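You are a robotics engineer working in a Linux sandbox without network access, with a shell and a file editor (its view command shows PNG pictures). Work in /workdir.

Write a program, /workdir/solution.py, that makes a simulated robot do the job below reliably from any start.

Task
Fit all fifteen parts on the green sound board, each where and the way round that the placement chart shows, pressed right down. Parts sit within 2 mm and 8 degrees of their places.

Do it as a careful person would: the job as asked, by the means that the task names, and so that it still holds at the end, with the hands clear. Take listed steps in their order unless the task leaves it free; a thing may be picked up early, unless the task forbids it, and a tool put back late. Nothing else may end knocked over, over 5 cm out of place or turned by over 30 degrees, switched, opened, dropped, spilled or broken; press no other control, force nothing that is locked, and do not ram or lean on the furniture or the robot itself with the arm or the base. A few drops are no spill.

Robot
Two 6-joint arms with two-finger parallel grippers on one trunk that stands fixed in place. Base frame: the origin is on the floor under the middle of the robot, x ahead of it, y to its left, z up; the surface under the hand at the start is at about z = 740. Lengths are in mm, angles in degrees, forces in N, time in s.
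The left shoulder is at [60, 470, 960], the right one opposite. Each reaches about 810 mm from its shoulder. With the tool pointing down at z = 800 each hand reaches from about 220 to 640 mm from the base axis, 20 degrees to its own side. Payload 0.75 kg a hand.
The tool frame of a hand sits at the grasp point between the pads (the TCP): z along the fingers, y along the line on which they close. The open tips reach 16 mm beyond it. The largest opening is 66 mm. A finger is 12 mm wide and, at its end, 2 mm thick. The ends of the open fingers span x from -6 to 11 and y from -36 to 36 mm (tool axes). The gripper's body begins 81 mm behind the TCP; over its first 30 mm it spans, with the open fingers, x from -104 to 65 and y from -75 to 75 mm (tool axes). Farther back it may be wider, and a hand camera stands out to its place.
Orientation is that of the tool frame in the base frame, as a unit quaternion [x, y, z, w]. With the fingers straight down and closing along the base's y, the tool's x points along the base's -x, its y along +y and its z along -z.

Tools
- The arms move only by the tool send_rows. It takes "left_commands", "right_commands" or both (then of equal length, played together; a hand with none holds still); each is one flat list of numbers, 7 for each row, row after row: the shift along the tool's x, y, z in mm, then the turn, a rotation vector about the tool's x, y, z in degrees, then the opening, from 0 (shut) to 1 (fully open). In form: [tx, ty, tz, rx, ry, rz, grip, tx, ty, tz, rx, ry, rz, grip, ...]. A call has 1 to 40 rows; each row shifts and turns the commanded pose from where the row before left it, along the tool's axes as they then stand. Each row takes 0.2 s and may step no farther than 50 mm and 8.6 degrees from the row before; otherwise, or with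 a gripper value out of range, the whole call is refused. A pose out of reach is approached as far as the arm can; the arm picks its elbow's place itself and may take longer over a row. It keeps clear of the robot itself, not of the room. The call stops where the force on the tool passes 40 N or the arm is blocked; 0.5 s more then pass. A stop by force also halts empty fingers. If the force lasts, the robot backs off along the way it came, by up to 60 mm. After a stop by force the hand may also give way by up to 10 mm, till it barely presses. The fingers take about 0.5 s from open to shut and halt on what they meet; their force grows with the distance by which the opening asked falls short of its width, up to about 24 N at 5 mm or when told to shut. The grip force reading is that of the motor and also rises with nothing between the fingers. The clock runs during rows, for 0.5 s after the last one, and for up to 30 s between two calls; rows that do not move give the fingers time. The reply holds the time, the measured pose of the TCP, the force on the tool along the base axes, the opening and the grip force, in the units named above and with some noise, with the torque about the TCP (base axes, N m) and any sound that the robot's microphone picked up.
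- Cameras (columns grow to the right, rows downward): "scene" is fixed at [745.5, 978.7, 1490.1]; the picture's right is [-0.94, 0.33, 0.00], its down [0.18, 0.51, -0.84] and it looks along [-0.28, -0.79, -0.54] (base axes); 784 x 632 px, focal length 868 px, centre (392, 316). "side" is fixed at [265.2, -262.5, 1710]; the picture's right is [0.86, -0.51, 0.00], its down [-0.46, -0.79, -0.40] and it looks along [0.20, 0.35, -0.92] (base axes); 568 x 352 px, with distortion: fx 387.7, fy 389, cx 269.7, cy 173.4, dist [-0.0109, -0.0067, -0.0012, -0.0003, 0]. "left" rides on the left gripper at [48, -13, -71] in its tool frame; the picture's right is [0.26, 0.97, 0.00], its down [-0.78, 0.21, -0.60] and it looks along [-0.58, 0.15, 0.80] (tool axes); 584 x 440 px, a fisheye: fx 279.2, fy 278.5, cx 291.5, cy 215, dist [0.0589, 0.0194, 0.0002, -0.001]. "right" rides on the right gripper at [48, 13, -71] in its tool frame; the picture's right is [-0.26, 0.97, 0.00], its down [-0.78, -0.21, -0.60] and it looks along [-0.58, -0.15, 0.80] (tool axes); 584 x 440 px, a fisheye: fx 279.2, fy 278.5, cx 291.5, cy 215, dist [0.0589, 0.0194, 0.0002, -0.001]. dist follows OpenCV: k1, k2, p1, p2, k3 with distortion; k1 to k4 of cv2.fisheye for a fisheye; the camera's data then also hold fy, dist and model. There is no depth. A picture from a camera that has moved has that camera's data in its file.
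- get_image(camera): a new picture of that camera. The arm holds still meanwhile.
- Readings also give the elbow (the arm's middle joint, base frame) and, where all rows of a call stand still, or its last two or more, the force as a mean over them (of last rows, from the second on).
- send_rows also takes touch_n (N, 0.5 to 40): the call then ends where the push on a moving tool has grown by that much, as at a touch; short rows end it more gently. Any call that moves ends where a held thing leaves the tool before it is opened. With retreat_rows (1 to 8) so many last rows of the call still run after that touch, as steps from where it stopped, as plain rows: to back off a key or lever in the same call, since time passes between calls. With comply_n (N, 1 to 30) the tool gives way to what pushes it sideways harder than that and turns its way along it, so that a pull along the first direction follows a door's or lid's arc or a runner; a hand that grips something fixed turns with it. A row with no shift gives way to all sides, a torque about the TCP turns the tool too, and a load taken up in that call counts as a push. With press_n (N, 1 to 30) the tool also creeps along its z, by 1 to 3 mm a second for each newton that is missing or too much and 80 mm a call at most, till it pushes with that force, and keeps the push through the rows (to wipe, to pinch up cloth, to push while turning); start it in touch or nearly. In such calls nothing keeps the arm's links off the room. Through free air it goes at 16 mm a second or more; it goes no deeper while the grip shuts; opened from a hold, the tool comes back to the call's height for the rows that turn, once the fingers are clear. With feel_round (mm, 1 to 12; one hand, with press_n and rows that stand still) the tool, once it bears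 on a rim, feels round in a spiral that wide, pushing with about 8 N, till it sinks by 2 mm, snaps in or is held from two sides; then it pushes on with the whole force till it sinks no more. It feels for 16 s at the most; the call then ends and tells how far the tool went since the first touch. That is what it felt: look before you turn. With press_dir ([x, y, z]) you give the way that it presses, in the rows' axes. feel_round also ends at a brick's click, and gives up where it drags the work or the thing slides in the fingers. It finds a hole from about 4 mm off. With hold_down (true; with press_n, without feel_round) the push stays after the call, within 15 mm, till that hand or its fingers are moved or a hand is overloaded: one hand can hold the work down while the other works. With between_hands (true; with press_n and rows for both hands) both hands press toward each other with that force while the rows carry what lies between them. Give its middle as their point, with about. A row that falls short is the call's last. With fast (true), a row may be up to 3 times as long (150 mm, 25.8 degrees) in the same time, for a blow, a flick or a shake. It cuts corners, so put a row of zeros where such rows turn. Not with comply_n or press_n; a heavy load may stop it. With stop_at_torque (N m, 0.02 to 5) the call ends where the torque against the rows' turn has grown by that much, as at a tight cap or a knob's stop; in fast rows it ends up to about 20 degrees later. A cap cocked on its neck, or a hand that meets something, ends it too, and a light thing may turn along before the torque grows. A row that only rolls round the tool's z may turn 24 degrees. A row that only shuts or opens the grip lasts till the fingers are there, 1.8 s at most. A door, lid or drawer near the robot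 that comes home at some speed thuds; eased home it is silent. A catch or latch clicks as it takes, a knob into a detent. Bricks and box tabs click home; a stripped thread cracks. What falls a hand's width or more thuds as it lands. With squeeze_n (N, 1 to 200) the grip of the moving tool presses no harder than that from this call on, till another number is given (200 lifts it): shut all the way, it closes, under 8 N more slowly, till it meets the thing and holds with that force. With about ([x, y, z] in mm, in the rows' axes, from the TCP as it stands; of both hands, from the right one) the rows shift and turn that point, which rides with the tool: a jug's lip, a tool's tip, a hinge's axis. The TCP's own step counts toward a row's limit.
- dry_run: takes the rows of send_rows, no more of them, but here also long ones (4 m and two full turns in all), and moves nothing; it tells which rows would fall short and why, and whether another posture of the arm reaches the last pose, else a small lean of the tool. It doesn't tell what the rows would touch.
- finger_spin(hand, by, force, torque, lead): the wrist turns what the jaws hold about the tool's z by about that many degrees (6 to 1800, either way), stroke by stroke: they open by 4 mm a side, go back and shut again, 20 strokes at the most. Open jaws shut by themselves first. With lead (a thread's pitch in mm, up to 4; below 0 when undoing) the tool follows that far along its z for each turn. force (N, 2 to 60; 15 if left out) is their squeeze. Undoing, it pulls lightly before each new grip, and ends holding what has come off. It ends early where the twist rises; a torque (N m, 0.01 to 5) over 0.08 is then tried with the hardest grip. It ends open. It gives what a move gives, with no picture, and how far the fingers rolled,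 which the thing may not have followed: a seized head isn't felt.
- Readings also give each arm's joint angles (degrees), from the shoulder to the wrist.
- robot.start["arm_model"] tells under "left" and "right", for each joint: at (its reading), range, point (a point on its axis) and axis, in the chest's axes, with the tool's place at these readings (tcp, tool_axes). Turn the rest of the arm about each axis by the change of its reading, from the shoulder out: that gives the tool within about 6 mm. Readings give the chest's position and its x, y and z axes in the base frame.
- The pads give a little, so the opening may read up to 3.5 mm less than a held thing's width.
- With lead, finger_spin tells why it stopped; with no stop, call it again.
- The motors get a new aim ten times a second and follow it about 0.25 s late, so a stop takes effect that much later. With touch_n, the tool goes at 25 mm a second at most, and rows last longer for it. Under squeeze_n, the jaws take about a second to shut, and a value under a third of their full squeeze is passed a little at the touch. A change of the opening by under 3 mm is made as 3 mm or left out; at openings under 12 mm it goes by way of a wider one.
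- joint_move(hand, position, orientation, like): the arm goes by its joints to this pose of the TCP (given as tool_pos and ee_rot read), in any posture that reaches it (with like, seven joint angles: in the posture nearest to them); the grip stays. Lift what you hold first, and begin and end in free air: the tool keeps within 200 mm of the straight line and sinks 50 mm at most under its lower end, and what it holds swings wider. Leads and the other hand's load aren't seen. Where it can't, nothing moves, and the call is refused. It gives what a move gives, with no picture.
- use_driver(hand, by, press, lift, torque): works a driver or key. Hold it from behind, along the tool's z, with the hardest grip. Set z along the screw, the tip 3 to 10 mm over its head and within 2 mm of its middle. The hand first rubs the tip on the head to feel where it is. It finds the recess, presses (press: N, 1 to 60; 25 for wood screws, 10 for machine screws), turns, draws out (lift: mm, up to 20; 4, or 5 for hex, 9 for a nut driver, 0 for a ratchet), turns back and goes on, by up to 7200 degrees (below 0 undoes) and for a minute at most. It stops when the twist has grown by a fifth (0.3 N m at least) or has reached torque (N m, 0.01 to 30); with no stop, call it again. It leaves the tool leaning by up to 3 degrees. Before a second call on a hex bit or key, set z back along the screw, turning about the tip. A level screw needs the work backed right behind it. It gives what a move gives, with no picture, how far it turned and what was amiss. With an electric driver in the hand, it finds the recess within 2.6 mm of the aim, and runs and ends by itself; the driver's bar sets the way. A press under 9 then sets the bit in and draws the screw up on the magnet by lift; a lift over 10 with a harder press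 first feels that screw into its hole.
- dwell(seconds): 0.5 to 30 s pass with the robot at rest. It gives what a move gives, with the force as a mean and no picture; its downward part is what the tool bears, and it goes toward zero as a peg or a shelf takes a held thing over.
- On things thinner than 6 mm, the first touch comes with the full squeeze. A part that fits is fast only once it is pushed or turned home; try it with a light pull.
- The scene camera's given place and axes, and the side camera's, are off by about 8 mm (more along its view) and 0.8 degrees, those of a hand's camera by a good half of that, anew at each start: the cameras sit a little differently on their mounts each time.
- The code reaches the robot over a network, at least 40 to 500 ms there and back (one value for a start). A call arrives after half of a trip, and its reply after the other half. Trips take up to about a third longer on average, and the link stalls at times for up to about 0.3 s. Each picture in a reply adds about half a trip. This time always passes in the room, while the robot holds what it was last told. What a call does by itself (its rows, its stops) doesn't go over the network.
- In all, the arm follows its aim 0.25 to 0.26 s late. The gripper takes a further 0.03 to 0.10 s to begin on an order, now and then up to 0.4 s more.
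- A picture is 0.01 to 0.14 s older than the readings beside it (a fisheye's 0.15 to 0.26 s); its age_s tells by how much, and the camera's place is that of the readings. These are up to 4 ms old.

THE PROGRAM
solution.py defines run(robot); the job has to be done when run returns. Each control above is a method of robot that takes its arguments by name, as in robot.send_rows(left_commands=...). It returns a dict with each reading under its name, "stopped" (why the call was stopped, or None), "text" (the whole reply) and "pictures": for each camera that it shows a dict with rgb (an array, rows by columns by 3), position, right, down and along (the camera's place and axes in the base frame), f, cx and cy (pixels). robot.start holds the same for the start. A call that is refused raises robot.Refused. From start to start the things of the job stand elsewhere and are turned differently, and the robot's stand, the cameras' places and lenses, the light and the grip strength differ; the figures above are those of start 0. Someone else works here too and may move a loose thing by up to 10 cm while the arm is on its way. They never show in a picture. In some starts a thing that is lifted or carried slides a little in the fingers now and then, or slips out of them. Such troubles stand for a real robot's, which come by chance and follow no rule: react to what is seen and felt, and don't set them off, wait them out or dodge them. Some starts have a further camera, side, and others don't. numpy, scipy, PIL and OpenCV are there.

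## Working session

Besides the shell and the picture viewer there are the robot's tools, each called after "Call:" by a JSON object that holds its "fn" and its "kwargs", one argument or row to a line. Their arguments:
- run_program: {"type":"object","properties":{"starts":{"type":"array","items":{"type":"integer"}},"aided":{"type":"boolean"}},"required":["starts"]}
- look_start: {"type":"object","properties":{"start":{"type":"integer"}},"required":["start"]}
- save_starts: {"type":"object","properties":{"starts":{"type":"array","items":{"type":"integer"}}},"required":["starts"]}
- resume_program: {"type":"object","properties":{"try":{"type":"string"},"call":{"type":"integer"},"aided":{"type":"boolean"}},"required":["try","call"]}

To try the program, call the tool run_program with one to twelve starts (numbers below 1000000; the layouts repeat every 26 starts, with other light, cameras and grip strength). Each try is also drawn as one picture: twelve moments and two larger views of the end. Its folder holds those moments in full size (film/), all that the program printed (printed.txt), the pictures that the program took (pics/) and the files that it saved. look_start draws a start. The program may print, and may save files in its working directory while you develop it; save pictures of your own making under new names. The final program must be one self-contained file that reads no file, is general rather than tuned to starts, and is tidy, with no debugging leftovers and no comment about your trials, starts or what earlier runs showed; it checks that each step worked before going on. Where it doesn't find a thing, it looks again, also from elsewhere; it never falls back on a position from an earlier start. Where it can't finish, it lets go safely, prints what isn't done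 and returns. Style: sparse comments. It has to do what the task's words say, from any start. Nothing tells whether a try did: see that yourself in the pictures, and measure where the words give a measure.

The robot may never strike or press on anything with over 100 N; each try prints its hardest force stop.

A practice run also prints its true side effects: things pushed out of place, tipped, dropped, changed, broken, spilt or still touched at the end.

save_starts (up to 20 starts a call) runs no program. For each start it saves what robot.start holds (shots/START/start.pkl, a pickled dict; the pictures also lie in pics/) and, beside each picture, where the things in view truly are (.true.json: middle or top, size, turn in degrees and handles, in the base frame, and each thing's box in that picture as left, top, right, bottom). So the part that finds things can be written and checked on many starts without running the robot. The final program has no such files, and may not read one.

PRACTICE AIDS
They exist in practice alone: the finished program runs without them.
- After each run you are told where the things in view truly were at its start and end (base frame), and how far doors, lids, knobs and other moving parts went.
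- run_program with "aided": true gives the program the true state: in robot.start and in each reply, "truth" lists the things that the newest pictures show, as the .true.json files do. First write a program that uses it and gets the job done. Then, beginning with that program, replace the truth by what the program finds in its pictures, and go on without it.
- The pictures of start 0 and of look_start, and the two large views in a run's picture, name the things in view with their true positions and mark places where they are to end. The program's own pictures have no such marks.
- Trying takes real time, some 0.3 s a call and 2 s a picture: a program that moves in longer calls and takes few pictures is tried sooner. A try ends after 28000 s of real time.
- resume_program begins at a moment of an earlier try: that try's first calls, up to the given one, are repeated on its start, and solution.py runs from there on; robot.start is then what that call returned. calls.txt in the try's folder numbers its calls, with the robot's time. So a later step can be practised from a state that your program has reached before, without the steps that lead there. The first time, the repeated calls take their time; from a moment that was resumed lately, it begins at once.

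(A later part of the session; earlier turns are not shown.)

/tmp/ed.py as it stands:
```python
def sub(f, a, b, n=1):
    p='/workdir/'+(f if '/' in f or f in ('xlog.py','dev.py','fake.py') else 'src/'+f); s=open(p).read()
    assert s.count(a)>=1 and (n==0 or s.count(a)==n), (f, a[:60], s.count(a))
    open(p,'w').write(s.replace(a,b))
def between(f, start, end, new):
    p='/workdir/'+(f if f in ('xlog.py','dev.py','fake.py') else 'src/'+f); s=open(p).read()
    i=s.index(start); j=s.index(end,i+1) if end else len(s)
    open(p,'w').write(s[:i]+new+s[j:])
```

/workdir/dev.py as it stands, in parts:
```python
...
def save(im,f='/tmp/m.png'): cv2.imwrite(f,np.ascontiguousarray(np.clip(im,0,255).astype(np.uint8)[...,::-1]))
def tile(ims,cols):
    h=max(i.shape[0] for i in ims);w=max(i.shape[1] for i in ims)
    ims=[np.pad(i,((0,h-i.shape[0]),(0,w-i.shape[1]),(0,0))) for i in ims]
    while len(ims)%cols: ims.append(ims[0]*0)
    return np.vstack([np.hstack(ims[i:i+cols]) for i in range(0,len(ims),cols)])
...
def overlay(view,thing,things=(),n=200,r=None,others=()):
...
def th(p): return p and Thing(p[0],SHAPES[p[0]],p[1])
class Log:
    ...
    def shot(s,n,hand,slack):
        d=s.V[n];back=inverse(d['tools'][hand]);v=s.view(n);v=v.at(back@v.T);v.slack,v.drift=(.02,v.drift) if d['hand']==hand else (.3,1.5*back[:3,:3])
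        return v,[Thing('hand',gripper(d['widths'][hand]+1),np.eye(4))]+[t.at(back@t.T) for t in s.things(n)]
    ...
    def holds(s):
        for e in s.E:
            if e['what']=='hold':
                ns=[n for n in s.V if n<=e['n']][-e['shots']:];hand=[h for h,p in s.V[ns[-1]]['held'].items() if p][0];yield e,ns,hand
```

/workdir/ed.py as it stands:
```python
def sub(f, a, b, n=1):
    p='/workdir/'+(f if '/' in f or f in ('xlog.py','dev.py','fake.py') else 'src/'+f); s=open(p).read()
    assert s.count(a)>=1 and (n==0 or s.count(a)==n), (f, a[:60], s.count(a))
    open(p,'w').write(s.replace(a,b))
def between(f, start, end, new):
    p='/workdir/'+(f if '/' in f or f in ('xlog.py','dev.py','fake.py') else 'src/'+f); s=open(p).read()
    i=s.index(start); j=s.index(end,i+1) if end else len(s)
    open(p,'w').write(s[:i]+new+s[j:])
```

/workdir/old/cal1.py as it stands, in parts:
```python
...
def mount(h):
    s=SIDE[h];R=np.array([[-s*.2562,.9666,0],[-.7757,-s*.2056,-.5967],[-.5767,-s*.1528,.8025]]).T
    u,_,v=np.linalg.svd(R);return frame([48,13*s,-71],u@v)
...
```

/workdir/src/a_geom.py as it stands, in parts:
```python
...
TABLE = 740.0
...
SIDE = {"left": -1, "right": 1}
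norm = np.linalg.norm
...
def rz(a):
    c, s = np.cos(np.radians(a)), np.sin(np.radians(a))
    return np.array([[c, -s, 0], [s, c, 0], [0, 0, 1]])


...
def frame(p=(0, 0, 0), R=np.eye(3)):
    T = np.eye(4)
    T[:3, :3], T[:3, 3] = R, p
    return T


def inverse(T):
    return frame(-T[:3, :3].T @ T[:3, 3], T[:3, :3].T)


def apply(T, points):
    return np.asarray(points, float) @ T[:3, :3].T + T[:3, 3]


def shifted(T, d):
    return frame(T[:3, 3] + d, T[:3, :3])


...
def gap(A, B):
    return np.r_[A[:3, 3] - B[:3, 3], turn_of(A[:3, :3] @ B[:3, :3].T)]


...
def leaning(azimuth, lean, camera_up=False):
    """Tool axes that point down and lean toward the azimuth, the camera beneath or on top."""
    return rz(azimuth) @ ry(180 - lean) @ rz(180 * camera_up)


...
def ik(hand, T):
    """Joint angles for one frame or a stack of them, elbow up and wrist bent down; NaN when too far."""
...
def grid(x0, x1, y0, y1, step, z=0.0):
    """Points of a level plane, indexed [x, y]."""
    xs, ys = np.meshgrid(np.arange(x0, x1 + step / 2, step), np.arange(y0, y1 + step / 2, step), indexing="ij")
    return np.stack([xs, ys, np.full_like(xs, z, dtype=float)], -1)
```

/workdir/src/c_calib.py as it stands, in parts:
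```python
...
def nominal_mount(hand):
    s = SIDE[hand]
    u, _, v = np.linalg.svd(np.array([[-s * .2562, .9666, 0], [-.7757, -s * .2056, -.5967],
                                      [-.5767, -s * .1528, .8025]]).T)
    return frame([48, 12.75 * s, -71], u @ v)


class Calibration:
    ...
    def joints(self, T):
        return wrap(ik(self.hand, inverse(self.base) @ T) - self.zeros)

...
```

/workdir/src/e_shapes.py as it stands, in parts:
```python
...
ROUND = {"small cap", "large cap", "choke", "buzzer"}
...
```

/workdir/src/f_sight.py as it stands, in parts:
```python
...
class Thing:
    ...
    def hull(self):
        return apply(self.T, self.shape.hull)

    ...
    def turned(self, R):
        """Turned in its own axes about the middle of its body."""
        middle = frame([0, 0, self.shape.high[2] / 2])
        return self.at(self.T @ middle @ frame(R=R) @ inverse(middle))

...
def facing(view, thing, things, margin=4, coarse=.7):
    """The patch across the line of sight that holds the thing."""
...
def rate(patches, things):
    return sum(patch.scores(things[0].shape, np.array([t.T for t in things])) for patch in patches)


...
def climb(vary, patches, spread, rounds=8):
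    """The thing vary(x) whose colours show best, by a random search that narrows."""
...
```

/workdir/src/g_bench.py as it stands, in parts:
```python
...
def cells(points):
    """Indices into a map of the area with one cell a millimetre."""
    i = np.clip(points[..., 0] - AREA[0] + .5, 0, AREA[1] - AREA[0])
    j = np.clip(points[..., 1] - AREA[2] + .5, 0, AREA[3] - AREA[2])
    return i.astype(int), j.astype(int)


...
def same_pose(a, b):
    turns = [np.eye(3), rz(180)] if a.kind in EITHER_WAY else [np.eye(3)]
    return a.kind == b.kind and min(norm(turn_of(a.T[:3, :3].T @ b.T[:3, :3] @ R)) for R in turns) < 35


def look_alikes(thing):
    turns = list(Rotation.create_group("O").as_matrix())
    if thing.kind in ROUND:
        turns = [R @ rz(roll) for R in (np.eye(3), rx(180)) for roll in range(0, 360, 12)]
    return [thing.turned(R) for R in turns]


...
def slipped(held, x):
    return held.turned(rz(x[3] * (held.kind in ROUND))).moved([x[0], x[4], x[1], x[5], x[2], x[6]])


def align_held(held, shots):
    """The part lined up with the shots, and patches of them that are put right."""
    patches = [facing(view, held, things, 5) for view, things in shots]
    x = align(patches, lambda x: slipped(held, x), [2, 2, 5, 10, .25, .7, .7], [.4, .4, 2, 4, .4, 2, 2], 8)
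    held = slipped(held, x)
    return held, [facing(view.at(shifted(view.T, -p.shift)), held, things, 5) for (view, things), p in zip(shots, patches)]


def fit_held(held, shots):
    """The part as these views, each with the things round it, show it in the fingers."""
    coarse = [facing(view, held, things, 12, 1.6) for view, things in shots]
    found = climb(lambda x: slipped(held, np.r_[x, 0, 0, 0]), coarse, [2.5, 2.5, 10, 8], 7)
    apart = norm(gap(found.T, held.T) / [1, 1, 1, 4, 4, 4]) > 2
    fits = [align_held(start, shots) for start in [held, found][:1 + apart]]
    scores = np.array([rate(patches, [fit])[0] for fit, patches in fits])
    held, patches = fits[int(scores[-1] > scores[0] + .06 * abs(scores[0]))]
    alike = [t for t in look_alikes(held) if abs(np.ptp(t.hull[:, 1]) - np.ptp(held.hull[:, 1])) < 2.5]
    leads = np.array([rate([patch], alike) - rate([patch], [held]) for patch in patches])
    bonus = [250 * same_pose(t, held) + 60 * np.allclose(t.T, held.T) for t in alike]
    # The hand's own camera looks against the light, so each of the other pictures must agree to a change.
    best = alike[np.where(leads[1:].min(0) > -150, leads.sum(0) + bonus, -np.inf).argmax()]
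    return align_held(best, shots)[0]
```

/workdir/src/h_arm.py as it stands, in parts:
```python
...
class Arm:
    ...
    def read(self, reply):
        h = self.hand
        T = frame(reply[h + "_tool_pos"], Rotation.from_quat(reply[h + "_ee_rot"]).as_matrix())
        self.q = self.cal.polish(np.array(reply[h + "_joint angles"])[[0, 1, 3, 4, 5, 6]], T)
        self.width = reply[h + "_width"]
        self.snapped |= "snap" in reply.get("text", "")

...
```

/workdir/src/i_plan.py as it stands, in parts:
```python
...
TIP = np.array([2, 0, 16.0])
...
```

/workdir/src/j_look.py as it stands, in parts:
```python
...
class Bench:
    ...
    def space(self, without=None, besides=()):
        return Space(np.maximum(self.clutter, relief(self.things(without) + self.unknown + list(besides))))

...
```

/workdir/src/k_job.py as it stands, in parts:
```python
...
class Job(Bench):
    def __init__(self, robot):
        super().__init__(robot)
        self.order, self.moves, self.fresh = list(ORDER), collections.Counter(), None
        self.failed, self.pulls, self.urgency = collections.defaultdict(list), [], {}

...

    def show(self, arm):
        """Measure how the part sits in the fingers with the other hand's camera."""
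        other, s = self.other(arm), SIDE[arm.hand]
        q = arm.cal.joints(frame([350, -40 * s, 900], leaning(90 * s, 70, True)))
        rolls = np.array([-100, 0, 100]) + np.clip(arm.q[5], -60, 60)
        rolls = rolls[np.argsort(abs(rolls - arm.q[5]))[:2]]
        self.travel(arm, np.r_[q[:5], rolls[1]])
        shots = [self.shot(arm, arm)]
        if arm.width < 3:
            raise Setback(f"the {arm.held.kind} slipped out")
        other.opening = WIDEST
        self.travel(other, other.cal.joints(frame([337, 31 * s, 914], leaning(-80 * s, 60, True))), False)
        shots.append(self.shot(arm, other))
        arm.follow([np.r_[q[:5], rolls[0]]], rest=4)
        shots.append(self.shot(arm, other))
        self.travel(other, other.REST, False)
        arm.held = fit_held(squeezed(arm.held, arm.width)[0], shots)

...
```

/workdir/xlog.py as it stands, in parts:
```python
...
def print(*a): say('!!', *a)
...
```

```bash
cd /workdir && cat t_show.py; cat dev.py; grep -n "" runs/037_start46/log.txt | sed -n 1,60p | cut -c1-220
```

```text
exec(open('/workdir/dev.py').read())
L=Log(sys.argv[1]);want=list(map(int,sys.argv[2:]));ims=[]
for e,ns,hand in L.holds():
    if want and not any(abs(e['n']-w)<4 for w in want): continue
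    shots=[L.shot(n,hand,0) for n in ns];b,a=th(e['before']),th(e['after']);print(e['n'],a.kind,ns)
    for v,things in shots:
        r=a.shape.radius+4
        d=a.centre-v.T[:3,3];d/=norm(d)
        ims.append(overlay(v,a,n=250,r=r)); ims.append(overlay(v,a.at(frame([999,0,0])) if 0 else Thing('',Shape(rod('mat',.01,.01)),frame(a.centre)),n=250,r=r))
save(tile(ims,6))
import pickle,time,sys,glob,json,os
for _f in sorted(glob.glob('/workdir/src/[a-y]_*.py')): exec(compile(open(_f).read(),_f,'exec'))
np.set_printoptions(precision=2,suppress=True,linewidth=200)
def loadview(f):
    d=json.load(open(f[:-4]+'.json'));d['rgb']=cv2.imread(f)[...,::-1].copy();return View(d)
def save(im,f='/tmp/m.png'): cv2.imwrite(f,np.ascontiguousarray(np.clip(im,0,255).astype(np.uint8)[...,::-1]))
def tile(ims,cols):
    h=max(i.shape[0] for i in ims);w=max(i.shape[1] for i in ims)
    ims=[np.pad(i,((0,h-i.shape[0]),(0,w-i.shape[1]),(0,0))) for i in ims]
    while len(ims)%cols: ims.append(ims[0]*0)
    return np.vstack([np.hstack(ims[i:i+cols]) for i in range(0,len(ims),cols)])
def truths(s):
    th={}
    for f in sorted(glob.glob(f'/workdir/shots/{s}/pics/*.true.json')):
        for t in json.load(open(f))['things']: th[(t['name'],tuple(t['centre']))]=t
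    return list(th.values())
def calview(s,h,d):
    x,bias=pickle.load(open('/workdir/calx.pkl','rb'))[s,h];C=Calibration(h);C.set(x);v=View(d)
    q=ik(h,shifted(v.T,-bias)@inverse(nominal_mount(h)))
    if q is None:return None
    return v.at(C.tool(q)@C.mount)
def zoom(v,p,r=24,n=260,up=Z):
    d=np.array(p,float)-v.T[:3,3];d/=norm(d);a=np.cross(d,up);a/=norm(a);b=np.cross(d,a)
    g=np.linspace(-r,r,n);P=np.array(p)+g[None,:,None]*a+g[:,None,None]*b
    uv=v.project(P).astype(np.float32);return cv2.remap(v.rgb,uv[...,0],uv[...,1],cv2.INTER_CUBIC)
BOARDS={s:(522,-20) for s in range(26)}
for _s in (1,4,6,7,11,17,19,20,24):BOARDS[_s]=(522,-120)
BOARDS.update({5:(572,-70),9:(572,-120),14:(572,-20),22:(522,-220)})
KIND={'amplifier module':'amplifier','audio transformer':'transformer','buzzer':'buzzer','choke coil':'choke','film capacitor':'film cap','large capacitor':'large cap','power jack':'jack','relay':'relay','small capacitor':'small cap','terminal block':'terminal','voice module':'voice module','volume control':'volume'}
def plot(series,w=260,h=260,title=''):
    im=np.full((h,w,3),255,np.uint8);al=np.vstack([np.c_[x,y] for x,y in series]);lo,hi=al.min(0),al.max(0);hi=hi+1e-9
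    cols=[(200,0,0),(0,140,0),(0,0,220),(200,120,0),(150,0,150),(0,150,150),(0,0,0)]
    for k,(x,y) in enumerate(series):
        p=((np.c_[x,y]-lo)/(hi-lo)*[w-20,-(h-40)]+[10,h-20]).astype(np.int32)
        cv2.polylines(im,[p],False,cols[k%7],1,cv2.LINE_AA)
        for a in p: cv2.circle(im,tuple(map(int,a)),2,cols[k%7],-1)
    cv2.putText(im,f'{title} x {lo[0]:.2f}..{hi[0]:.2f} y {lo[1]:.2f}..{hi[1]:.2f}',(2,12),0,.35,(0,0,0),1);return im
def loadlog(p):
    L=pickle.load(open(f'/workdir/runs/{p}/log.pkl','rb'));out=[]
    for tag,d in L['views']:
        v=View.__new__(View);v.__dict__.update(d);out.append((tag,v))
    return L,out
def overlay(view,thing,things=(),n=200,r=None,others=()):
    r=r or thing.shape.radius+2;p=thing.centre
    d=p-view.T[:3,3];d/=norm(d);a=np.cross(d,[.02,0,1]);a/=norm(a);b=np.cross(d,a)
    g=np.linspace(-r,r,n);P=p+g[None,:,None]*a+g[:,None,None]*b
    uv=view.project(P).astype(np.float32);im=cv2.remap(view.rgb,uv[...,0],uv[...,1],cv2.INTER_CUBIC)
    im=(np.clip(im*view.gains*1.1,0,255)/255)**.8*255
    for t,col in [(thing,(255,0,255))]+[(o,(255,255,0)) for o in others]:
        f=t.shape.cast(t.T,view.T[:3,3],P-view.T[:3,3])[1]
        e=(f!=np.roll(f,1,0))|(f!=np.roll(f,1,1));e&=(np.indices(f.shape).sum(0)%4<2);im[e]=col
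    return im.astype(np.uint8)
def rest_pose(shape,R,p,z=TABLE):
    c=np.vstack([np.array(list(itertools.product(*zip(q['low'],q['high'])))) for q in shape.pieces])@R.T
    m=R@shape.middle;return frame([p[0]-m[0],p[1]-m[1],z-c[:,2].min()],R)

def prep(s):
    L,V=loadlog(f'020_start{s}')
    for tag,v in V:
        v.slack=.6
        if tag=='fixed': continue
        C=Calibration(v.hand);C.set(L['cal'][v.hand][0]);v.free=np.pad(np.ones(np.subtract(v.rgb.shape[:2],8),np.uint8),4);v.free=clear_pixels(v,C.mount,v.width)
    off=L['board'][:3,3]-np.r_[BOARDS[s],754]
    L['parts']=[(KIND[t['name']],np.array(t['centre'])+off,t) for t in L['truth'] if t['name'] in KIND]
    return L,V
SHAPES=dict(PARTS,holder=HOLDER,pad=PAD,unknown=LUMP)
def th(p): return p and Thing(p[0],SHAPES[p[0]],p[1])
class Log:
    def __init__(s,run):
        s.dir=f'/workdir/runs/{run}';s.L=pickle.load(open(s.dir+'/log.pkl','rb'));s.V={d['n']:d for d in s.L['views']};s.E=s.L['events']
        s.files=sorted(glob.glob(s.dir+'/pics/*.png'),key=lambda f:int(os.path.basename(f).split('_')[0]))[-len(s.V):];s.files=dict(zip(s.V,s.files))
        s.start=int(run.split('start')[1].split('_')[0]);s.board=list(s.L['states'].values())[0]['board'] if s.L['states'] else None
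    def view(s,n):
        d=s.V[n];v=loadview(s.files[n]);v.T=d['T'];v.free=clear_pixels(v,inverse(d['tools'][d['hand']])@v.T,d['width']);return v
    def things(s,n): return [th(p) for p in s.V[n]['things']]
    def shot(s,n,hand,slack):
        d=s.V[n];back=inverse(d['tools'][hand]);v=s.view(n);v=v.at(back@v.T);v.slack,v.drift=(.02,v.drift) if d['hand']==hand else (.3,1.5*back[:3,:3])
        return v,[Thing('hand',gripper(d['widths'][hand]+1),np.eye(4))]+[t.at(back@t.T) for t in s.things(n)]
    def truth(s,n,kind):
        off=s.board[:3,3]-np.r_[BOARDS[s.start%26],754]
        return [(np.array(t['centre'])+off,t) for t in s.V[n]['truth'] if KIND.get(t['name'])==kind]
    def holds(s):
        for e in s.E:
            if e['what']=='hold':
                ns=[n for n in s.V if n<=e['n']][-e['shots']:];hand=[h for h,p in s.V[ns[-1]]['held'].items() if p][0];yield e,ns,hand
1:[2 0m] C4 via left cost 2.1 lean 0 open 20 at [-151.  248.   -7.] tilt 90 roll 90 yaw 104
2:[19 1m]  lower [-1.   0.7  0.4]
3:[21 1m] C4 FIT right cost 0.1 lean 52 open 20 at [-233.   89.   -7.] tilt 90 roll 90 yaw -75
4:[30 2m] inspect [-235.   96.   -7.] ('small cap', 'tilt 90 roll 84 yaw -75') (22265, 4799, 'small cap', 3) [5.2, 2.7, 5.8]
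5:[30 2m]  confirm False [0. 0. 0. 0. 0. 0.] 1.7
6:[30 2m] C4 FIT right cost 0.1 lean 52 open 21 at [-233.   90.   -8.] tilt 90 roll 84 yaw -75
7:[70 4m]  lower [ 1.  -0.2  0.2]
8:[82 4m]  push no -0.7 -0.4 -0.1 -0.1 -0.0 0.1 0.1 (2)0.0 (4)0.1 (-2)-1.2 (-4)-1.1 F 8.5 xy [-1.6  0.9] q2 41
9:[122 5m]  push SNAP -0.7 -0.4 0.2 0.2 0.7 0.7 0.9 1.3 1.9 2.4 2.5 2.5 (2)2.6 (4)2.8 (-2)2.7 (-4)2.8 (-6)2.7 (-8)2.8 (-10)2.8 (6)3.4 3.4 3.4 3.4 3.5 3.5 3.6 6.4 F 12.5 xy [-1.3 -0.2] q2 45
10:[124 5m] BZ1 FIT right cost 0.4 lean 38 open 24 at [118.   1.  -4.] tilt 0 roll 71 yaw -2
11:[135 5m]  lower [-1.5 -0.3 -1.5]
12:[144 6m]  show [-1.2  0.5 -2.3  2.2 -1.9 -4.9]
13:[186 8m]  push no -0.8 -1.0 -0.9 -0.9 -0.9 -0.9 -0.9 (2)-0.5 (4)-0.4 (-2)-0.1 (-4)-0.1 (-6)0.1 (-8)0.6 (-10)0.9 (6)0.7 (8)0.7 (10)0.3 (0)0.5 0.6 0.8 0.7 0.8 0.8 0.9 0.8 (1.2)0.8 0.8 (-1.2)0.7 0.8 (2.4)0.7 0.7 (-2.4)0.
14:[197 8m]  lower [-0.1  1.5 -0.6]
15:[232 9m]  push no 0.7 1.1 1.1 1.1 1.1 1.3 1.2 1.2 (2)1.2 (4)1.3 (-2)1.3 (-4)1.6 (-6)1.6 (-8)1.7 (-10)1.7 (6)1.4 (8)1.5 (10)1.6 (0)1.6 1.6 1.6 1.7 1.7 1.8 1.8 1.8 (1.2)1.7 1.8 (-1.2)1.8 1.8 (2.4)1.8 1.8 (-2.4)1.8 1.8 F
16:[279 10m]  push no -0.4 0.3 0.7 0.8 0.8 0.8 0.8 0.8 0.9 (2)0.9 (4)0.8 (-2)1.1 (-4)1.8 1.9 2.0 2.3 (-6)2.2 (-8)2.1 (-10)2.2 (6)2.1 (8)2.4 (10)2.5 (0)2.5 2.6 3.0 3.2 3.3 4.0 4.0 4.0 4.0 (1.2)3.7 3.7 (-1.2)3.8 4.5 4.6 F 
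17:[287 11m] inspect [ -4. -34.   3.] ('buzzer', 'tilt 90 roll -12 yaw 9') (8736, 8736, 'buzzer', 3) [2.7, 1.5, 1.9]
18:[287 11m] BZ1 via right cost 2.8 lean 18 open 24 at [ -0. -37.   8.] tilt 90 roll -12 yaw 9
19:[298 11m]  lower [-0.1  1.1  0.4]
20:[313 12m] BZ1 FIT right cost 0.2 lean 52 open 24 at [-232.   89.   -6.] tilt 90 roll -12 yaw -60
21:[354 13m]  push SNAP -0.8 -0.4 -0.4 -0.4 -0.4 -0.3 -0.3 (2)0.6 1.1 2.8 6.3 F 9.5 xy [ 0.1 -1.3] q2 44
22:[356 13m] stopped early
23:[356 13m] end; seated 2
```

View /tmp/m.png

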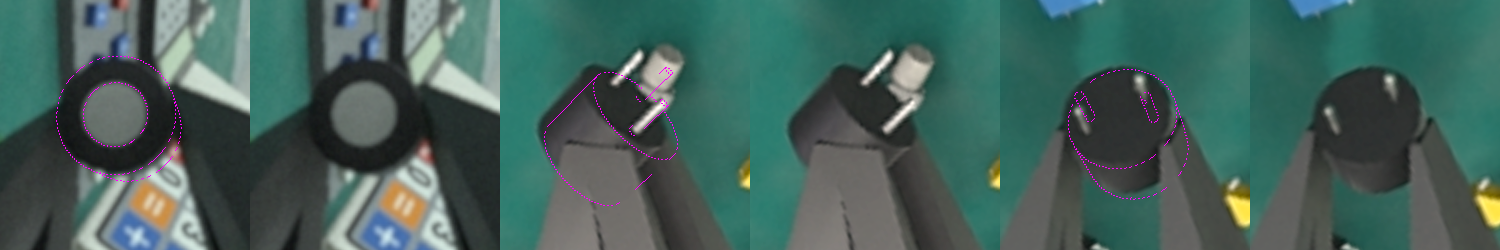

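```bash
cd /workdir && export OMP_NUM_THREADS=1 && cat > /tmp/t.py <<'EOF'
exec(open('/workdir/dev.py').read())
L=Log('037_start46')
for e,ns,hand in L.holds():
    if e['n']!=144: continue
    shots=[L.shot(n,hand,0) for n in ns];held=th(e['before'])
    coarse = [facing(view, held, things, 12, 1.6) for view, things in shots]
    found = climb(lambda x: slipped(held, np.r_[x, 0, 0, 0]), coarse, [2.5, 2.5, 10, 8], 7)
    print(gap(found.T,held.T))
    fits = [align_held(start, shots) for start in [held, found]]
    for f,p in fits:
        print('fit',gap(f.T,held.T),rate(p,[f]))
        al=[f.turned(rz(r)) for r in range(-60,61,12)]
        for k in p: print((rate([k],al)-rate([k],[f])).round())
EOF
python /tmp/t.py; cat src/i_plan.py
```

```text
[ -1.75   0.    -3.39  11.56 -12.78 -11.77]
fit [-0.33  0.27 -1.61 -0.66  3.26  0.02] [10014.56]
[0. 0. 0. 0. 0. 0. 0. 0. 0. 0. 0.]
[ 633. 1140. 1751. 1874. 1172.    0. -113.  -44.  -77.  290.  848.]
[519. 478. 375. 260. 150.   0.   6.  22. -39. -71. -36.]
fit [-1.53  0.32 -2.74  5.87 -3.93 -7.59] [11269.54]
[0. 0. 0. 0. 0. 0. 0. 0. 0. 0. 0.]
[-1244. -1381. -1367. -1192.  -469.     0.  -414.  -647.  -751. -1183. -1415.]
[ 593.  831.  806.  639.  339.    0. -211. -222. -223. -199. -173.]


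# ---------------------------------------------------------------- planning

TIP = np.array([2, 0, 16.0])
HOVER = 45.0
REGRASP = 2.0
PLATFORM = (175, 835)


def gripper_points():
    """Points on the shut gripper, how they move with the opening, and the room that each wants beneath it."""
    points, depths = [], [-75, -48, -20, 0, 16]
    for z in (16, 13, 10, 6, 2, -3, -8, -14, -20, -27, -34, -41, -48, -57, -66, -75):
        low, high, inner, outer = (np.interp(z, depths, row) for row in (
            [-31, -29, -19, -11, -3.5], [29, 28, 16, 11.5, 7.5], [6, 5, 3, 1, 0], [26, 26, 19, 9, 1.5]))
        ring = [(x, outer) for x in np.linspace(low, high, int((high - low) / 7) + 2)]
        ring += [(x, y) for x in (low, high) for y in np.linspace(inner, outer, int(outer / 8) + 2)[:-1]]
        points += [(x, side * y, z, side / 2) for x, y in ring for side in (-1, 1)]
    for xs, ys, zs in (((-21, 21), np.linspace(-77, 77, 14), (-102, -74)), ((43, 65), (-26, -13, 0, 13, 26), (-95, -72)),
                       ((-104, -80, -60), (-24, -12, 0, 12, 24), (-95,)), ((-116,), (-24, -12, 0, 12, 24), (-105, -143)),
                       ((-45, 45), (-30, -10, 10, 30), (-130, -165, -200))):
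        points += [(x, y, z, 0) for x, y, z in itertools.product(xs, ys, zs)]
    points = np.array(points, np.float32)
    return points[:, :3], points[:, 3:] * Y.astype(np.float32), np.interp(points[:, 2], [-60, 10], [5, 1])


class Space:
    """Tells where a gripper has room, coming from straight above."""

    POINTS, SPREAD, BENEATH = gripper_points()
    # Spare opening, room to the sides and beneath, and the cost of making do with them.
    FITS = ((7, 4, 0, 0), (5, 2, 0, .35), (3.5, 1, 0, 1), (3.5, 1, -1.2, 3.5))

    def __init__(self, heights):
        self.heights, self.grown = heights, {}

    def over(self, points, side):
        if side not in self.grown:
            self.grown[side] = cv2.dilate(self.heights, disc(side))
        return points[..., 2] - np.where(points[..., 0] < PLATFORM[0], PLATFORM[1], self.grown[side][cells(points)])

    def room(self, poses, openings, side):
        """The least height of each gripper over what lies within side of it."""
        poses, openings = poses.astype(np.float32), np.broadcast_to(openings, len(poses)).astype(np.float32)
        least = np.empty(len(poses))
        for i in range(0, len(poses), 500):
            T, opening = poses[i:i + 500], openings[i:i + 500, None, None]
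            points = (self.POINTS + opening * self.SPREAD) @ T[:, :3, :3].swapaxes(1, 2) + T[:, None, :3, 3]
            least[i:i + 500] = (self.over(points, side) - self.BENEATH).min(1)
        return least

    def costs(self, arms, poses, widths, pushing=False, grace=0):
        """For each arm and pose the cost of gripping or letting go there, and for each pose the opening."""
        keys = np.round(np.c_[poses[:, :3, 1:3].reshape(-1, 6) * 40, poses[:, :3, 3] * 2, widths] + .123)
        _, first, back = np.unique(keys @ np.sqrt(np.arange(2, 12) + np.pi), return_index=True, return_inverse=True)
        poses, widths, raised = poses[first], widths[first], poses[first]
        raised[:, 2, 3] += HOVER
        qs = np.array([[arm.cal.joints(T) for T in (poses, raised)] for arm in arms])
        free = np.array([arm.cal.leeway(q).min(0) for arm, q in zip(arms, qs)])
        # A push needs shoulder travel in hand.
        strain = np.maximum(1 - free / 12, 0) ** 2 * 1.3 + 3 * np.maximum(.8 - free, 0)
        strain += pushing * 1.5 * np.fmax(qs[:, 0, :, 1] - HIGH[1] + 3, 0)
        tight, openings = np.full(len(poses), np.inf), np.zeros(len(poses))
        reached = free > -.4
        left = np.flatnonzero(reached.any(0) & (poses[:, 2, 2] < -.5 + grace / 8))
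        for spare, side, beneath, cost in self.FITS:
            opening = np.maximum(widths[left] + spare, 12.5)
            fits = self.room(poses[left], opening, side) >= beneath - grace / 2
            tight[left[fits]], openings[left[fits]] = cost, opening[fits]
            left = left[~fits]
        return (np.where(reached, strain, np.inf) + tight)[:, back], openings[back]

    def open_spots(self, middle):
        """Free places on the mat, near the given one, to set a part down."""
        points = grid(290, 500, -420, 320, 10, TABLE)
        clear = cv2.distanceTransform((self.heights < TABLE + 1).astype(np.uint8), cv2.DIST_L2, 5)[cells(points)]
        merit = np.where(clear > 32, np.minimum(clear, 75) - .16 * norm(points - middle, axis=-1), -np.inf)
        spots = []
        while len(spots) < 5 and merit.max() > -np.inf:
            spots.append(points[np.unravel_index(merit.argmax(), merit.shape)])
            merit[norm(points - spots[-1], axis=-1) < 55] = -np.inf
        return spots


@functools.lru_cache(16)
def grasps(kind, offset):
    """Tool frames in the part's frame, and for each the width held, a cost, and its azimuth."""
    shape, found = PARTS[kind], []
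    tall = shape.high[2]
    for azimuth in range(offset, 360, 15 if kind in ROUND else 90):
        up, width = lying(kind, azimuth)[2], np.ptp(shape.hull @ rz(azimuth)[:, 1])
        table = (up, (shape.hull @ up).min() + 1.35)
        for lean, camera_up in itertools.product((22, 30, 38, 45, 52, 60, 72, 90, 110, 128, 135, 142), (0, 1)):
            R = leaning(azimuth, lean, camera_up)
            usual = max(tall / 2 + 3 * R[2, 2], 5.5)
            for height in [usual] + [tall - 9] * int(lean < 65 and tall - 9 > usual + 2):
                def deepest(normal, floor):
                    return (height * normal[2] - 5.5 * abs(normal @ R[:, 0]) - floor) / max(-normal @ R[:, 2], .01)
                standing = min(6, deepest(Z, 2) if lean < 90 else deepest(-Z, 1.35 - tall))
                depths = [min(standing, deepest(*table))]
                for depth in depths + [standing] * int(standing > depths[0] + 1.5):
                    cost = .08 * max(3 - depth, 0) + .02 * (height - usual) + .25 * (lean < 60 and not camera_up)
                    if depth > -3.6:
                        found.append((frame(height * Z + depth * R[:, 2] - R @ TIP, R), width, cost, azimuth))
    return [np.array(column) for column in zip(*found)]


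def loose_grasps(part):
    """Like grasps, but askew, end to end or tilted: good only for moving a lying part into the open."""
    hull, middle = part.hull, apply(part.T, Z * part.shape.high[2] / 2)
    round_, found = part.kind in ROUND, []
    for skew, lean, camera_up in itertools.product(range(0, 360, 15), (0, 14, 28, 40, 50), (0, 1)):
        azimuth, off = heading(part.T[:3, 2]) + skew, abs(wrap(2 * skew)) / 2
        if round_ and 30 < off < 75:
            continue
        for tilt in (0, -12, 12, -24, 24) if round_ and off <= 15 else (0, -10, 10):
            R = turn(tilt * rz(azimuth)[:, 0]) @ leaning(azimuth, lean, camera_up)
            across = (hull - middle) @ R[:, 1]
            width, centre = np.ptp(across), middle + R[:, 1] * (across.max() + across.min()) / 2
            droop = 5.5 * abs(R[2, 0]) + (width / 2 + 4) * abs(R[2, 1])
            deep = min((centre[2] - droop - hull[:, 2].min() - 1.35) / -R[2, 2], 5)
            shallow = 1 if round_ or off > 45 else (centre[2] - 5.5 * abs(R[2, 0]) - hull[:, 2].max() + 7) / -R[2, 2]
            for depth, shift in itertools.product({deep, min(deep, shallow, 1)}, (0, -4, 4, 8)[:3 + (np.ptp(hull @ rz(azimuth)[:, 0]) > 27)]):
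                if depth > (-.5 if round_ and off < 45 else -9):
                    tip = centre + depth * R[:, 2] + shift * rz(azimuth)[:, 0]
                    cost = min(off, 90 - off) / 25 + .6 * (off > 45) + abs(tilt) / (50 if round_ else 14)
                    found.append((inverse(part.T) @ frame(tip - R @ TIP, R), width,
                                  cost + abs(shift) / 8 + .08 * max(3 - depth, 0)))
    return [np.array(column) for column in zip(*found)]


Step = collections.namedtuple("Step", "cost arm grasp opening goal release last")


class Route:
    """The cheapest way to seat a part, with stops on the mat to take it anew where needed."""

    def __init__(self, arms, space, part, seat, failed=()):
        self.arms, self.space, self.part, self.failed = arms, space, part, failed
        roll = int(heading(-part.T[2, :3]) + 360.5) % 15 if part.kind in ROUND else 0
        self.frames, self.widths, self.fees, self.azimuths = grasps(part.kind, roll)
        pick, self.openings = space.costs(arms, part.T @ self.frames, self.widths)
        self.pick = pick + self.fees + 2 * abs((part.T @ self.frames)[:, 2, 1]) + self.doubt(self.frames)
        self.seats = np.array([seat] + [seat @ frame(R=rz(180))] * (part.kind in EITHER_WAY))
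        self.spots = space.open_spots([370, seat[1, 3] / 3, TABLE])
        self.risks = self.risks_of_play()

    def risks_of_play(self):
        """For each arm, seat and grasp the cost of the chance that the part sits too askew to be fitted."""
        pitches = [self.frames @ frame(TIP - ry(a) @ TIP, ry(a)) for a in (-4, 4)]
        rolls = [frame(R=rz(a)) @ self.frames for a in (-12, 12) if self.part.kind in ROUND]
        tools = (frame(2 * Z) @ self.seats[:, None] @ np.array(pitches + rolls)[:, None]).reshape(-1, 4, 4)
        costs = self.space.costs(self.arms, tools, np.resize(self.widths, len(tools)), True, 1.2)[0]
        return .45 * np.isinf(costs).reshape(len(self.arms), -1, len(self.seats), len(self.frames)).sum(1)

    def doubt(self, frames):
        """The cost of resembling grasps that did not work."""
        return sum(1.2 * (((self.part.T @ frames)[:, :3, :3] * T[:3, :3]).sum((1, 2)) > 2.9) for T in self.failed)

    def first_step(self):
        """None when there is no way."""
        steps = [self.cheapest(self.pick, self.frames, self.openings, self.seats, self.widths, self.risks, True)]
        if steps[0].cost > REGRASP and self.spots:
            poses, values = self.stops()
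            steps += [self.by_way_of(poses[:, :, r], values[..., r], self.pick, self.frames, self.openings, self.widths)
                      for r in range(poses.shape[2]) if np.isfinite(values[..., r]).any()]
            if self.pick.min() > .7 and abs(self.part.T[2, 2]) < .7:
                r = (poses[0, 0, :, 2, :3] @ self.part.T[2, :3]).argmax()
                frames, widths, fees = loose_grasps(self.part)
                pick, openings = self.space.costs(self.arms, self.part.T @ frames, widths)
                pick += fees + .3 + self.doubt(frames)
                steps.append(self.by_way_of(poses[:, :, r], values[..., r], pick, frames, openings, widths, .45))
        best = min(steps, key=lambda step: step.cost)
        return best if np.isfinite(best.cost) else None

    def from_hand(self, arm, fallback):
        """The step that rests what the arm holds on the mat, if need be with the fallback's axes."""
        poses, values = self.stops()
        goals = [(poses[:, :, r], np.fmin(values[..., r], 20)) for r in range(poses.shape[2])]
        spare = np.array([[resting(self.part.kind, rz(yaw) @ fallback, spot).T for yaw in range(0, 360, 15)]
                          for spot in self.spots])
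        pick, width = np.array([[0 if a is arm else np.inf] for a in self.arms]), np.ptp(arm.held.hull[:, 1:2], axis=0)
        return min((self.by_way_of(*goal, pick, inverse(arm.held.T)[None], width, width, tilt)
                    for goal, tilt in [(goal, .2) for goal in goals] + [((spare, np.full(spare.shape[:2], 30)), 1)]),
                   key=lambda step: step.cost)

    def cheapest(self, pick, frames, openings, goals, widths, onward, last):
        tools = goals[:, None] @ frames
        put, releases = self.space.costs(self.arms, tools.reshape(-1, 4, 4), np.tile(widths, len(goals)), last)
        total = pick[:, None] + put.reshape(-1, *tools.shape[:2]) + onward
        a, k, g = np.unravel_index(total.argmin(), total.shape)
        return Step(total.min(), self.arms[a], frames[g], openings[g], goals[k], releases[k * len(frames) + g], last)

    def by_way_of(self, poses, values, pick, frames, openings, widths, tilt=.02):
        tools = frame([500, 0, poses[0, 0, 2, 3]], poses[0, 0, :3, :3]) @ frames
        suited = np.flatnonzero(np.isfinite(pick).any(0) & (tools[:, 2, 2] < -.55) & (abs(tools[:, 2, 1]) < tilt))
        suited = suited[Space(relief([])).room(tools[suited], widths[suited] + 3.5, 1) > -1.2]
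        g = suited[np.argsort(pick[:, suited].min(0))[:16]]
        if not len(g):
            return Step(np.inf, *[None] * 6)
        return self.cheapest(pick[:, g], frames[g], openings[g], poses.reshape(-1, 4, 4), widths[g],
                             values.reshape(-1, 1) + REGRASP, False)

    def stops(self):
        """Poses on the mat by spot, yaw and rest, and what it costs to seat the part from each."""
        kind, frames, arms = self.part.kind, self.frames, self.arms
        rests = [lying(kind, roll) for roll in np.unique(self.azimuths)] + [rx(180)] * (kind != "voice module")
        rests = np.array([resting(kind, R, 0 * Z).T for R in rests])
        tools = rests[:, None] @ frames
        rest, grasp = np.nonzero((tools[..., 2, 2] < -.55) & (abs(tools[..., 2, 1]) < .02))
        poses = np.array([[frame(spot, rz(yaw)) for yaw in range(0, 360, 15)] for spot in self.spots])[:, :, None] @ rests
        tools = poses[:, :, rest] @ frames[grasp]
        hold = self.space.costs(arms, tools.reshape(-1, 4, 4), np.tile(self.widths[grasp], len(self.spots) * 24))[0]
        hold = hold.reshape(len(arms), *tools.shape[:3])
        onward = np.stack([self.space.costs(arms, T @ frames, self.widths, True)[0] for T in self.seats], 1)
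        onward = (onward + self.risks).min(1)
        for _ in range(3):
            taken = (hold + self.fees[grasp] + onward[:, None, None, grasp]).min(0)
            values = np.stack([taken[..., rest == r].min(-1, initial=np.inf) for r in range(len(rests))], -1)
            # A part seldom lands just as meant, so its neighbours in yaw count too.
            values = .7 * values + .15 * sum(np.minimum(np.roll(values, k, 1), values + 2) for k in (-1, 1))
            values += .03 * np.arange(len(self.spots))[:, None, None]
            np.minimum.at(onward.T, grasp, (hold + values[..., rest] + REGRASP).min((1, 2)).T)
        return poses, values
```

```bash
cd /workdir && export OMP_NUM_THREADS=1 && cp -r src old/c10 && cat > /tmp/e.py <<'EOF'
exec(open('/workdir/ed.py').read())
between('g_bench.py','def fit_held',None,'''def best_alike(held, patches):
    """The way round in which the part fits the patches best."""
    alike = [t for t in look_alikes(held) if abs(np.ptp(t.hull[:, 1]) - np.ptp(held.hull[:, 1])) < 2.5]
    leads = np.array([rate([patch], alike) - rate([patch], [held]) for patch in patches])
    bonus = [250 * same_pose(t, held) + 60 * np.allclose(t.T, held.T) for t in alike]
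    # The hand's own camera looks against the light, so each of the other pictures must agree to a change.
    return alike[np.where(leads[1:].min(0) > -150, leads.sum(0) + bonus, -np.inf).argmax()]


def fit_held(held, shots):
    """The part as these views, each with the things round it, show it in the fingers."""
    coarse = [facing(view, held, things, 12, 1.6) for view, things in shots]
    found = climb(lambda x: slipped(held, np.r_[x, 0, 0, 0]), coarse, [2.5, 2.5, 10, 8], 7)
    apart = norm(gap(found.T, held.T) / [1, 1, 1, 4, 4, 4]) > 2
    fits = [align_held(best_alike(*align_held(start, shots)), shots) for start in [held, found][:1 + apart]]
    scores = [rate(patches, [fit])[0] for fit, patches in fits]
    return fits[int(scores[-1] > scores[0] + .06 * abs(scores[0]))][0]
''')
between('k_job.py','    def show(self, arm):','        rolls = np.array([-100','''    def stage(self, eye, point):
        """A shift of both that leaves bare mat behind the point as seen from the eye; not the same twice running."""
        behind = eye + (point - eye) * (TABLE - eye[2]) / (point - eye)[2] + grid(-36, 36, -52, 52, 4)
        taken, last = self.space().heights > TABLE + 1, self.staged
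        self.staged = min(grid(-20, 60, -80, 80, 20).reshape(-1, 3), key=lambda shift: taken[cells(behind + shift)].mean()
                          + norm(shift) / 4000 + .03 * (shift == last).all())
        return self.staged

    def show(self, arm):
        """Measure how the part sits in the fingers with the other hand's camera."""
        other, s = self.other(arm), SIDE[arm.hand]
        pose = frame([350, -40 * s, 900], leaning(90 * s, 70, True))
        facing_it = frame([337, 31 * s, 914], leaning(-80 * s, 60, True))
        shift = self.stage(apply(facing_it, other.cal.mount[:3, 3]), apply(pose, TIP))
        q = arm.cal.joints(shifted(pose, shift))
''')
sub('k_job.py',"other.cal.joints(frame([337, 31 * s, 914], leaning(-80 * s, 60, True)))","other.cal.joints(shifted(facing_it, shift))")
sub('k_job.py',"self.failed, self.pulls, self.urgency = collections.defaultdict(list), [], {}","self.failed, self.pulls, self.urgency, self.staged = collections.defaultdict(list), [], {}, None")
EOF
python /tmp/e.py; cat > /tmp/t.py <<'EOF'
exec(open('/workdir/dev.py').read())
for s in (-1,1):
  hs=['left','right'][::-s]
  h='right' if s==1 else 'left';o='left' if s==1 else 'right'
  pose = frame([350, -40 * s, 900], leaning(90 * s, 70, True));f = frame([337, 31 * s, 914], leaning(-80 * s, 60, True))
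  eye=apply(f,nominal_mount(o)[:3,3]);point=apply(pose,TIP);print(eye,eye + (point - eye) * (TABLE - eye[2]) / (point - eye)[2])
  for d in ([0,0,0],[-20,-80,0],[-20,80,0],[60,-80,0],[60,80,0]): print(d,ik(h,shifted(pose,d)).round(),ik(o,shifted(f,d)).round())
t0=time.time()
for run in sorted(glob.glob('runs/037_*')):
  L=Log(os.path.basename(run))
  for e,ns,hand in L.holds():
    if th(e['before']).kind not in ROUND: continue
    shots=[L.shot(n,hand,0) for n in ns];held=th(e['before']);r=fit_held(held,shots);a=th(e['after'])
    d=np.r_[r.centre-a.centre,gap(r.T,a.T)[3:]]
    if norm(d/[1,1,1,4,4,4])>.3: print(run,e['n'],a.kind,d)
print(time.time()-t0)
EOF
python /tmp/t.py
```

```text
[343.05 -70.13 991.07] [361.49 180.28 740.  ]
[0, 0, 0] [ 40.  27. 114. 109.  50.  39.] [ 47.  19. 116. 109.  30.  51.]
[-20, -80, 0] [ 50.  32. 103. 114.  42.  43.] [ 40.   9. 132. 110.  36.  43.]
[-20, 80, 0] [ 31.  20. 129. 106.  57.  33.] [ 57.  26. 104. 109.  21.  57.]
[60, -80, 0] [ 43.  40.  88. 100.  45.  56.] [ 32.  18. 117.  95.  41.  54.]
[60, 80, 0] [ 25.  28. 112.  95.  59.  43.] [49. 33. 90. 89. 27. 75.]
[343.05  70.13 991.07] [ 361.49 -180.28  740.  ]
[0, 0, 0] [ 40.  27. 114. 109.  50.  39.] [ 47.  19. 116. 109.  30.  51.]
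[-20, -80, 0] [ 31.  20. 129. 106.  57.  33.] [ 57.  26. 104. 109.  21.  57.]
[-20, 80, 0] [ 50.  32. 103. 114.  42.  43.] [ 40.   9. 132. 110.  36.  43.]
[60, -80, 0] [ 25.  28. 112.  95.  59.  43.] [49. 33. 90. 89. 27. 75.]
[60, 80, 0] [ 43.  40.  88. 100.  45.  56.] [ 32.  18. 117.  95.  41.  54.]
runs/037_start32 94 buzzer [  0.     0.02  -0.   -69.72   4.49 165.87]
runs/037_start36 305 buzzer [ 0.02 -0.01  0.1   0.11  1.17  0.04]
runs/037_start38 20 choke [   0.01   -0.03    0.03 -141.09   -4.59 -111.37]
runs/037_start38 90 choke [ 0.21  0.01  0.25 -6.02  1.15 14.83]
runs/037_start46 144 buzzer [   0.55   -0.29    0.55   97.1    -1.07 -123.89]
306.6875145435333
```

```bash
cd /workdir && export OMP_NUM_THREADS=1 && sed -n 1,16p runs/037_start38/log.txt | cut -c1-200; cat > /tmp/t.py <<'EOF'
exec(open('/workdir/dev.py').read())
L=Log('037_start38');ims=[]
for e,ns,hand in L.holds():
    if e['n']!=90: continue
    shots=[L.shot(n,hand,0) for n in ns];held=th(e['before']);r=fit_held(held,shots);a=th(e['after'])
    for t in (a,r):
        t2,p=align_held(t,shots)
        for k in p: ims.append(overlay(k.view,t,n=250,r=t.shape.radius+4))
save(tile(ims,6))
EOF
python /tmp/t.py
```

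```text
[2 0m] L1 FIT right cost 1.3 lean 38 open 22 at [-130. -216.   -7.] tilt 90 roll -89 yaw -168
[11 0m]  lower [0.1 1.2 0.4]
[20 1m]  show [ 1.3 -0.5 -2.6 15.5  0.4 14.1]
[20 1m] !! the choke cannot be fitted as it is held: laying it aside
[30 2m] L1 FIT left cost 0.2 lean 52 open 22 at [-233.  -78.   -7.] tilt 90 roll -68 yaw 90
[48 2m]  show [ 0.8 -0.2  0.8  6.8  2.6 -9.7]
[53 3m] TRIAL L1 left az -78 yaw 3.0 tilt 1 err [-0.  -0.3 -0.2]
[77 3m]  push SNAP -0.4 0.1 0.1 0.4 0.8 1.3 1.3 1.2 (2)1.2 (4)0.8 (-2)2.2 2.8 3.2 4.1 6.3 7.1 F 9.5 xy [-1.2  0.4] q2 55
[78 3m]    after (array([0., 1., 0.]), (5, 0.0))
[80 3m] heard ['heard: pop']
[83 4m]    pulled [(1, -11), (15, -3), (23, -5), (33, -4)] w 13.8 (array([ 0.,  2., 33.]), (12, 0.0))
[90 4m]  show [ 2.  -0.2 -0.   0.7  9.8 -1.5]
[95 5m] TRIAL L1 left az -81 yaw 0.0 tilt 0 err [-0.3 -0.3 -1.1]
[115 5m]  push SNAP 0.5 0.5 0.5 0.7 0.6 0.6 0.9 1.0 (2)2.0 1.9 1.9 2.2 (4)2.4 (-2)6.3 F 8.5 xy [-1. -0.] q2 61
[116 5m]    after (array([0., 1., 0.]), (1, -1.0))
[118 5m] heard ['heard: pop']
```

View /tmp/m.png

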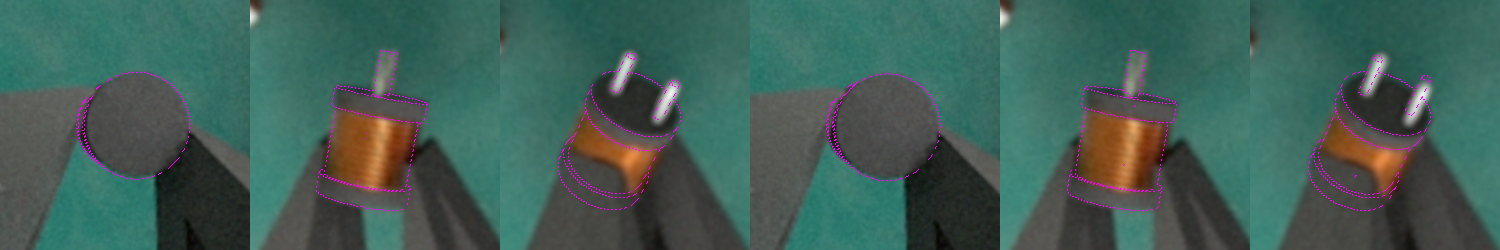

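```bash
cd /workdir && export OMP_NUM_THREADS=1 && cat > /tmp/t.py <<'EOF'
exec(open('/workdir/dev.py').read())
L=Log('037_start38')
for e,ns,hand in L.holds():
    if e['n']!=90: continue
    shots=[L.shot(n,hand,0) for n in ns];held=th(e['before']);a=th(e['after'])
    def roll(t): return gap(inverse(a.T)@t.T,np.eye(4))[3:]
    coarse = [facing(view, held, things, 12, 1.6) for view, things in shots]
    found = climb(lambda x: slipped(held, np.r_[x, 0, 0, 0]), coarse, [2.5, 2.5, 10, 8], 7)
    print(roll(held),roll(found))
    fits = [align_held(start, shots) for start in [held, found]]
    for f,p in fits:
        print('fit',roll(f),rate(p,[f]))
        al=[f.turned(rz(r)) for r in range(-36,37,6)]
        for k in p[1:]: print((rate([k],al)-rate([k],[f])).round())
        b=best_alike(f,p);print(' alike',roll(b));f2,p2=align_held(b,shots);print(' ->',roll(f2),rate(p2,[f2]))
EOF
python /tmp/t.py
```

```text
[ 9.62  2.12 -1.61] [-1.41 -0.52 -1.87]
fit [  5.4    0.25 -17.28] [15581.]
[-622. -619. -588. -489. -344. -142.    0.   17.   23.   -8. -188. -368. -515.]
[ 29.  -3. -34. -34. -30. -21.   0.  27.  22.  11.  -1. -13.   0.]
 alike [  5.4    0.25 -17.28]
 -> [ -0.9   -1.02 -15.99] [17216.67]
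fit [-0.05 -0.1  -0.18] [17167.88]
[-525. -392. -206.  -40.   25.   38.    0. -160. -375. -501. -597. -626. -629.]
[-297. -194. -147.  -89.  -39.   -3.    0.    4.  -19.  -34. -143. -290. -608.]
 alike [-0.05 -0.1  -0.18]
 -> [0. 0. 0.] [17222.42]
```

```bash
cd /workdir && export OMP_NUM_THREADS=1 && cat > /tmp/e.py <<'EOF'
exec(open('/workdir/ed.py').read())
between('g_bench.py','def best_alike',None,'''def best_alike(held, patches):
    """The way round in which the part fits the patches best, and its score."""
    alike = [t for t in look_alikes(held) if abs(np.ptp(t.hull[:, 1]) - np.ptp(held.hull[:, 1])) < 2.5]
    leads = np.array([rate([patch], alike) - rate([patch], [held]) for patch in patches])
    bonus = [250 * same_pose(t, held) + 60 * np.allclose(t.T, held.T) for t in alike]
    # The hand's own camera looks against the light, so each of the other pictures must agree to a change.
    best = alike[np.where(leads[1:].min(0) > -150, leads.sum(0) + bonus, -np.inf).argmax()]
    return best, rate(patches, [best])[0]


def fit_held(held, shots):
    """The part as these views, each with the things round it, show it in the fingers."""
    coarse = [facing(view, held, things, 12, 1.6) for view, things in shots]
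    found = climb(lambda x: slipped(held, np.r_[x, 0, 0, 0]), coarse, [2.5, 2.5, 10, 8], 7)
    apart = norm(gap(found.T, held.T) / [1, 1, 1, 4, 4, 4]) > 2
    fits, scores = zip(*(best_alike(*align_held(start, shots)) for start in [held, found][:1 + apart]))
    return align_held(fits[int(scores[-1] > scores[0] + .06 * abs(scores[0]))], shots)[0]
''')
EOF
python /tmp/e.py; cat > /tmp/t.py <<'EOF'
exec(open('/workdir/dev.py').read())
for run,n in (('037_start38',90),('037_start46',144)):
  L=Log(run)
  for e,ns,hand in L.holds():
    if e['n']!=n: continue
    shots=[L.shot(n,hand,0) for n in ns];held=th(e['before']);r=fit_held(held,shots);a=th(e['after'])
    print(run,gap(inverse(a.T)@r.T,np.eye(4)))
EOF
python /tmp/t.py; cat t_fake.py; (time python t_fake.py) 2>&1 | tail -30 | cut -c1-200
```

```text
037_start38 [0. 0. 0. 0. 0. 0.]
037_start46 [  0.92   0.44  -0.05  -4.64  -3.2  157.31]
import sys;sys.argv=['x'];__name__='x';exec(open('/workdir/fake.py').read())
robot=Fake(2,{3:'slide',7:'drop'});j=Job(robot);j.board=robot.B;j.fixtures=robot.fixed[:3];j.loose=[p.at(p.T) for p in robot.parts];j.clutter=layout(2)[3]
j.atlas=Atlas.__new__(Atlas);j.atlas.marks,j.atlas.patterns=pickle.load(open('/workdir/runs/024_start2/log.pkl','rb'))['marks']
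j.find_board=lambda:0;j.regret=lambda n:0;sv=j.survey;j.surveys=2;j.order=['U2','C1','T1']
ap=j.approach;seen=set()
def approach(arm,seat):
    if seat.kind not in seen: seen.add(seat.kind);raise Setback('test')
    return ap(arm,seat)
j.approach=approach
j.work();print(j.seated.keys())
test: laying it aside
carry_out ('U2', 'right', np.float64(0.0), True) 7s sim 64 calls 25 pics 5
   [fake] snap voice module [ 38.4 -69.1   2.5] 0 2.0
carry_out ('U2', 'right', np.float64(0.0), True) 7s sim 126 calls 52 pics 10
carry_out ('C1', 'left', np.float64(4.0), False) 1s sim 168 calls 73 pics 11
carry_out ('C1', 'right', np.float64(2.0), False) 1s sim 215 calls 94 pics 12
inspect (array([360.,  82., 751.]), ('large cap', np.float64(2.2))) 14s sim 240 calls 99 pics 16
carry_out ('C1', 'left', np.float64(0.0), True) 16s sim 240 calls 99 pics 16
test: laying it aside
carry_out ('C1', 'left', np.float64(0.0), True) 17s sim 293 calls 123 pics 20
   [fake] snap large cap [39.6 37.2  2.1] 0 0.5
carry_out ('C1', 'left', np.float64(0.3), True) 8s sim 355 calls 150 pics 25
the right arm stopped: lost
inspect (array([328.,  60., 746.]), ('transformer', np.float64(0.7))) 6s sim 424 calls 174 pics 37
survey ({}, 0) 16s sim 424 calls 174 pics 37
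carry_out ('T1', 'left', np.float64(2.6), False) 1s sim 463 calls 194 pics 38
test: laying it aside
carry_out ('T1', 'right', np.float64(0.6), True) 6s sim 531 calls 220 pics 42
   [fake] snap transformer [ 38.4 -33.3   2. ] 0 2.1
carry_out ('T1', 'right', np.float64(0.7), True) 7s sim 593 calls 247 pics 47
survey ({}, 3) 9s sim 623 calls 256 pics 55
survey ({}, 0) 8s sim 655 calls 266 pics 63
check_board True 5s sim 677 calls 271 pics 67
dict_keys(['U2', 'C1', 'T1'])

real	2m2.454s
user	2m0.423s
sys	0m2.364s
```

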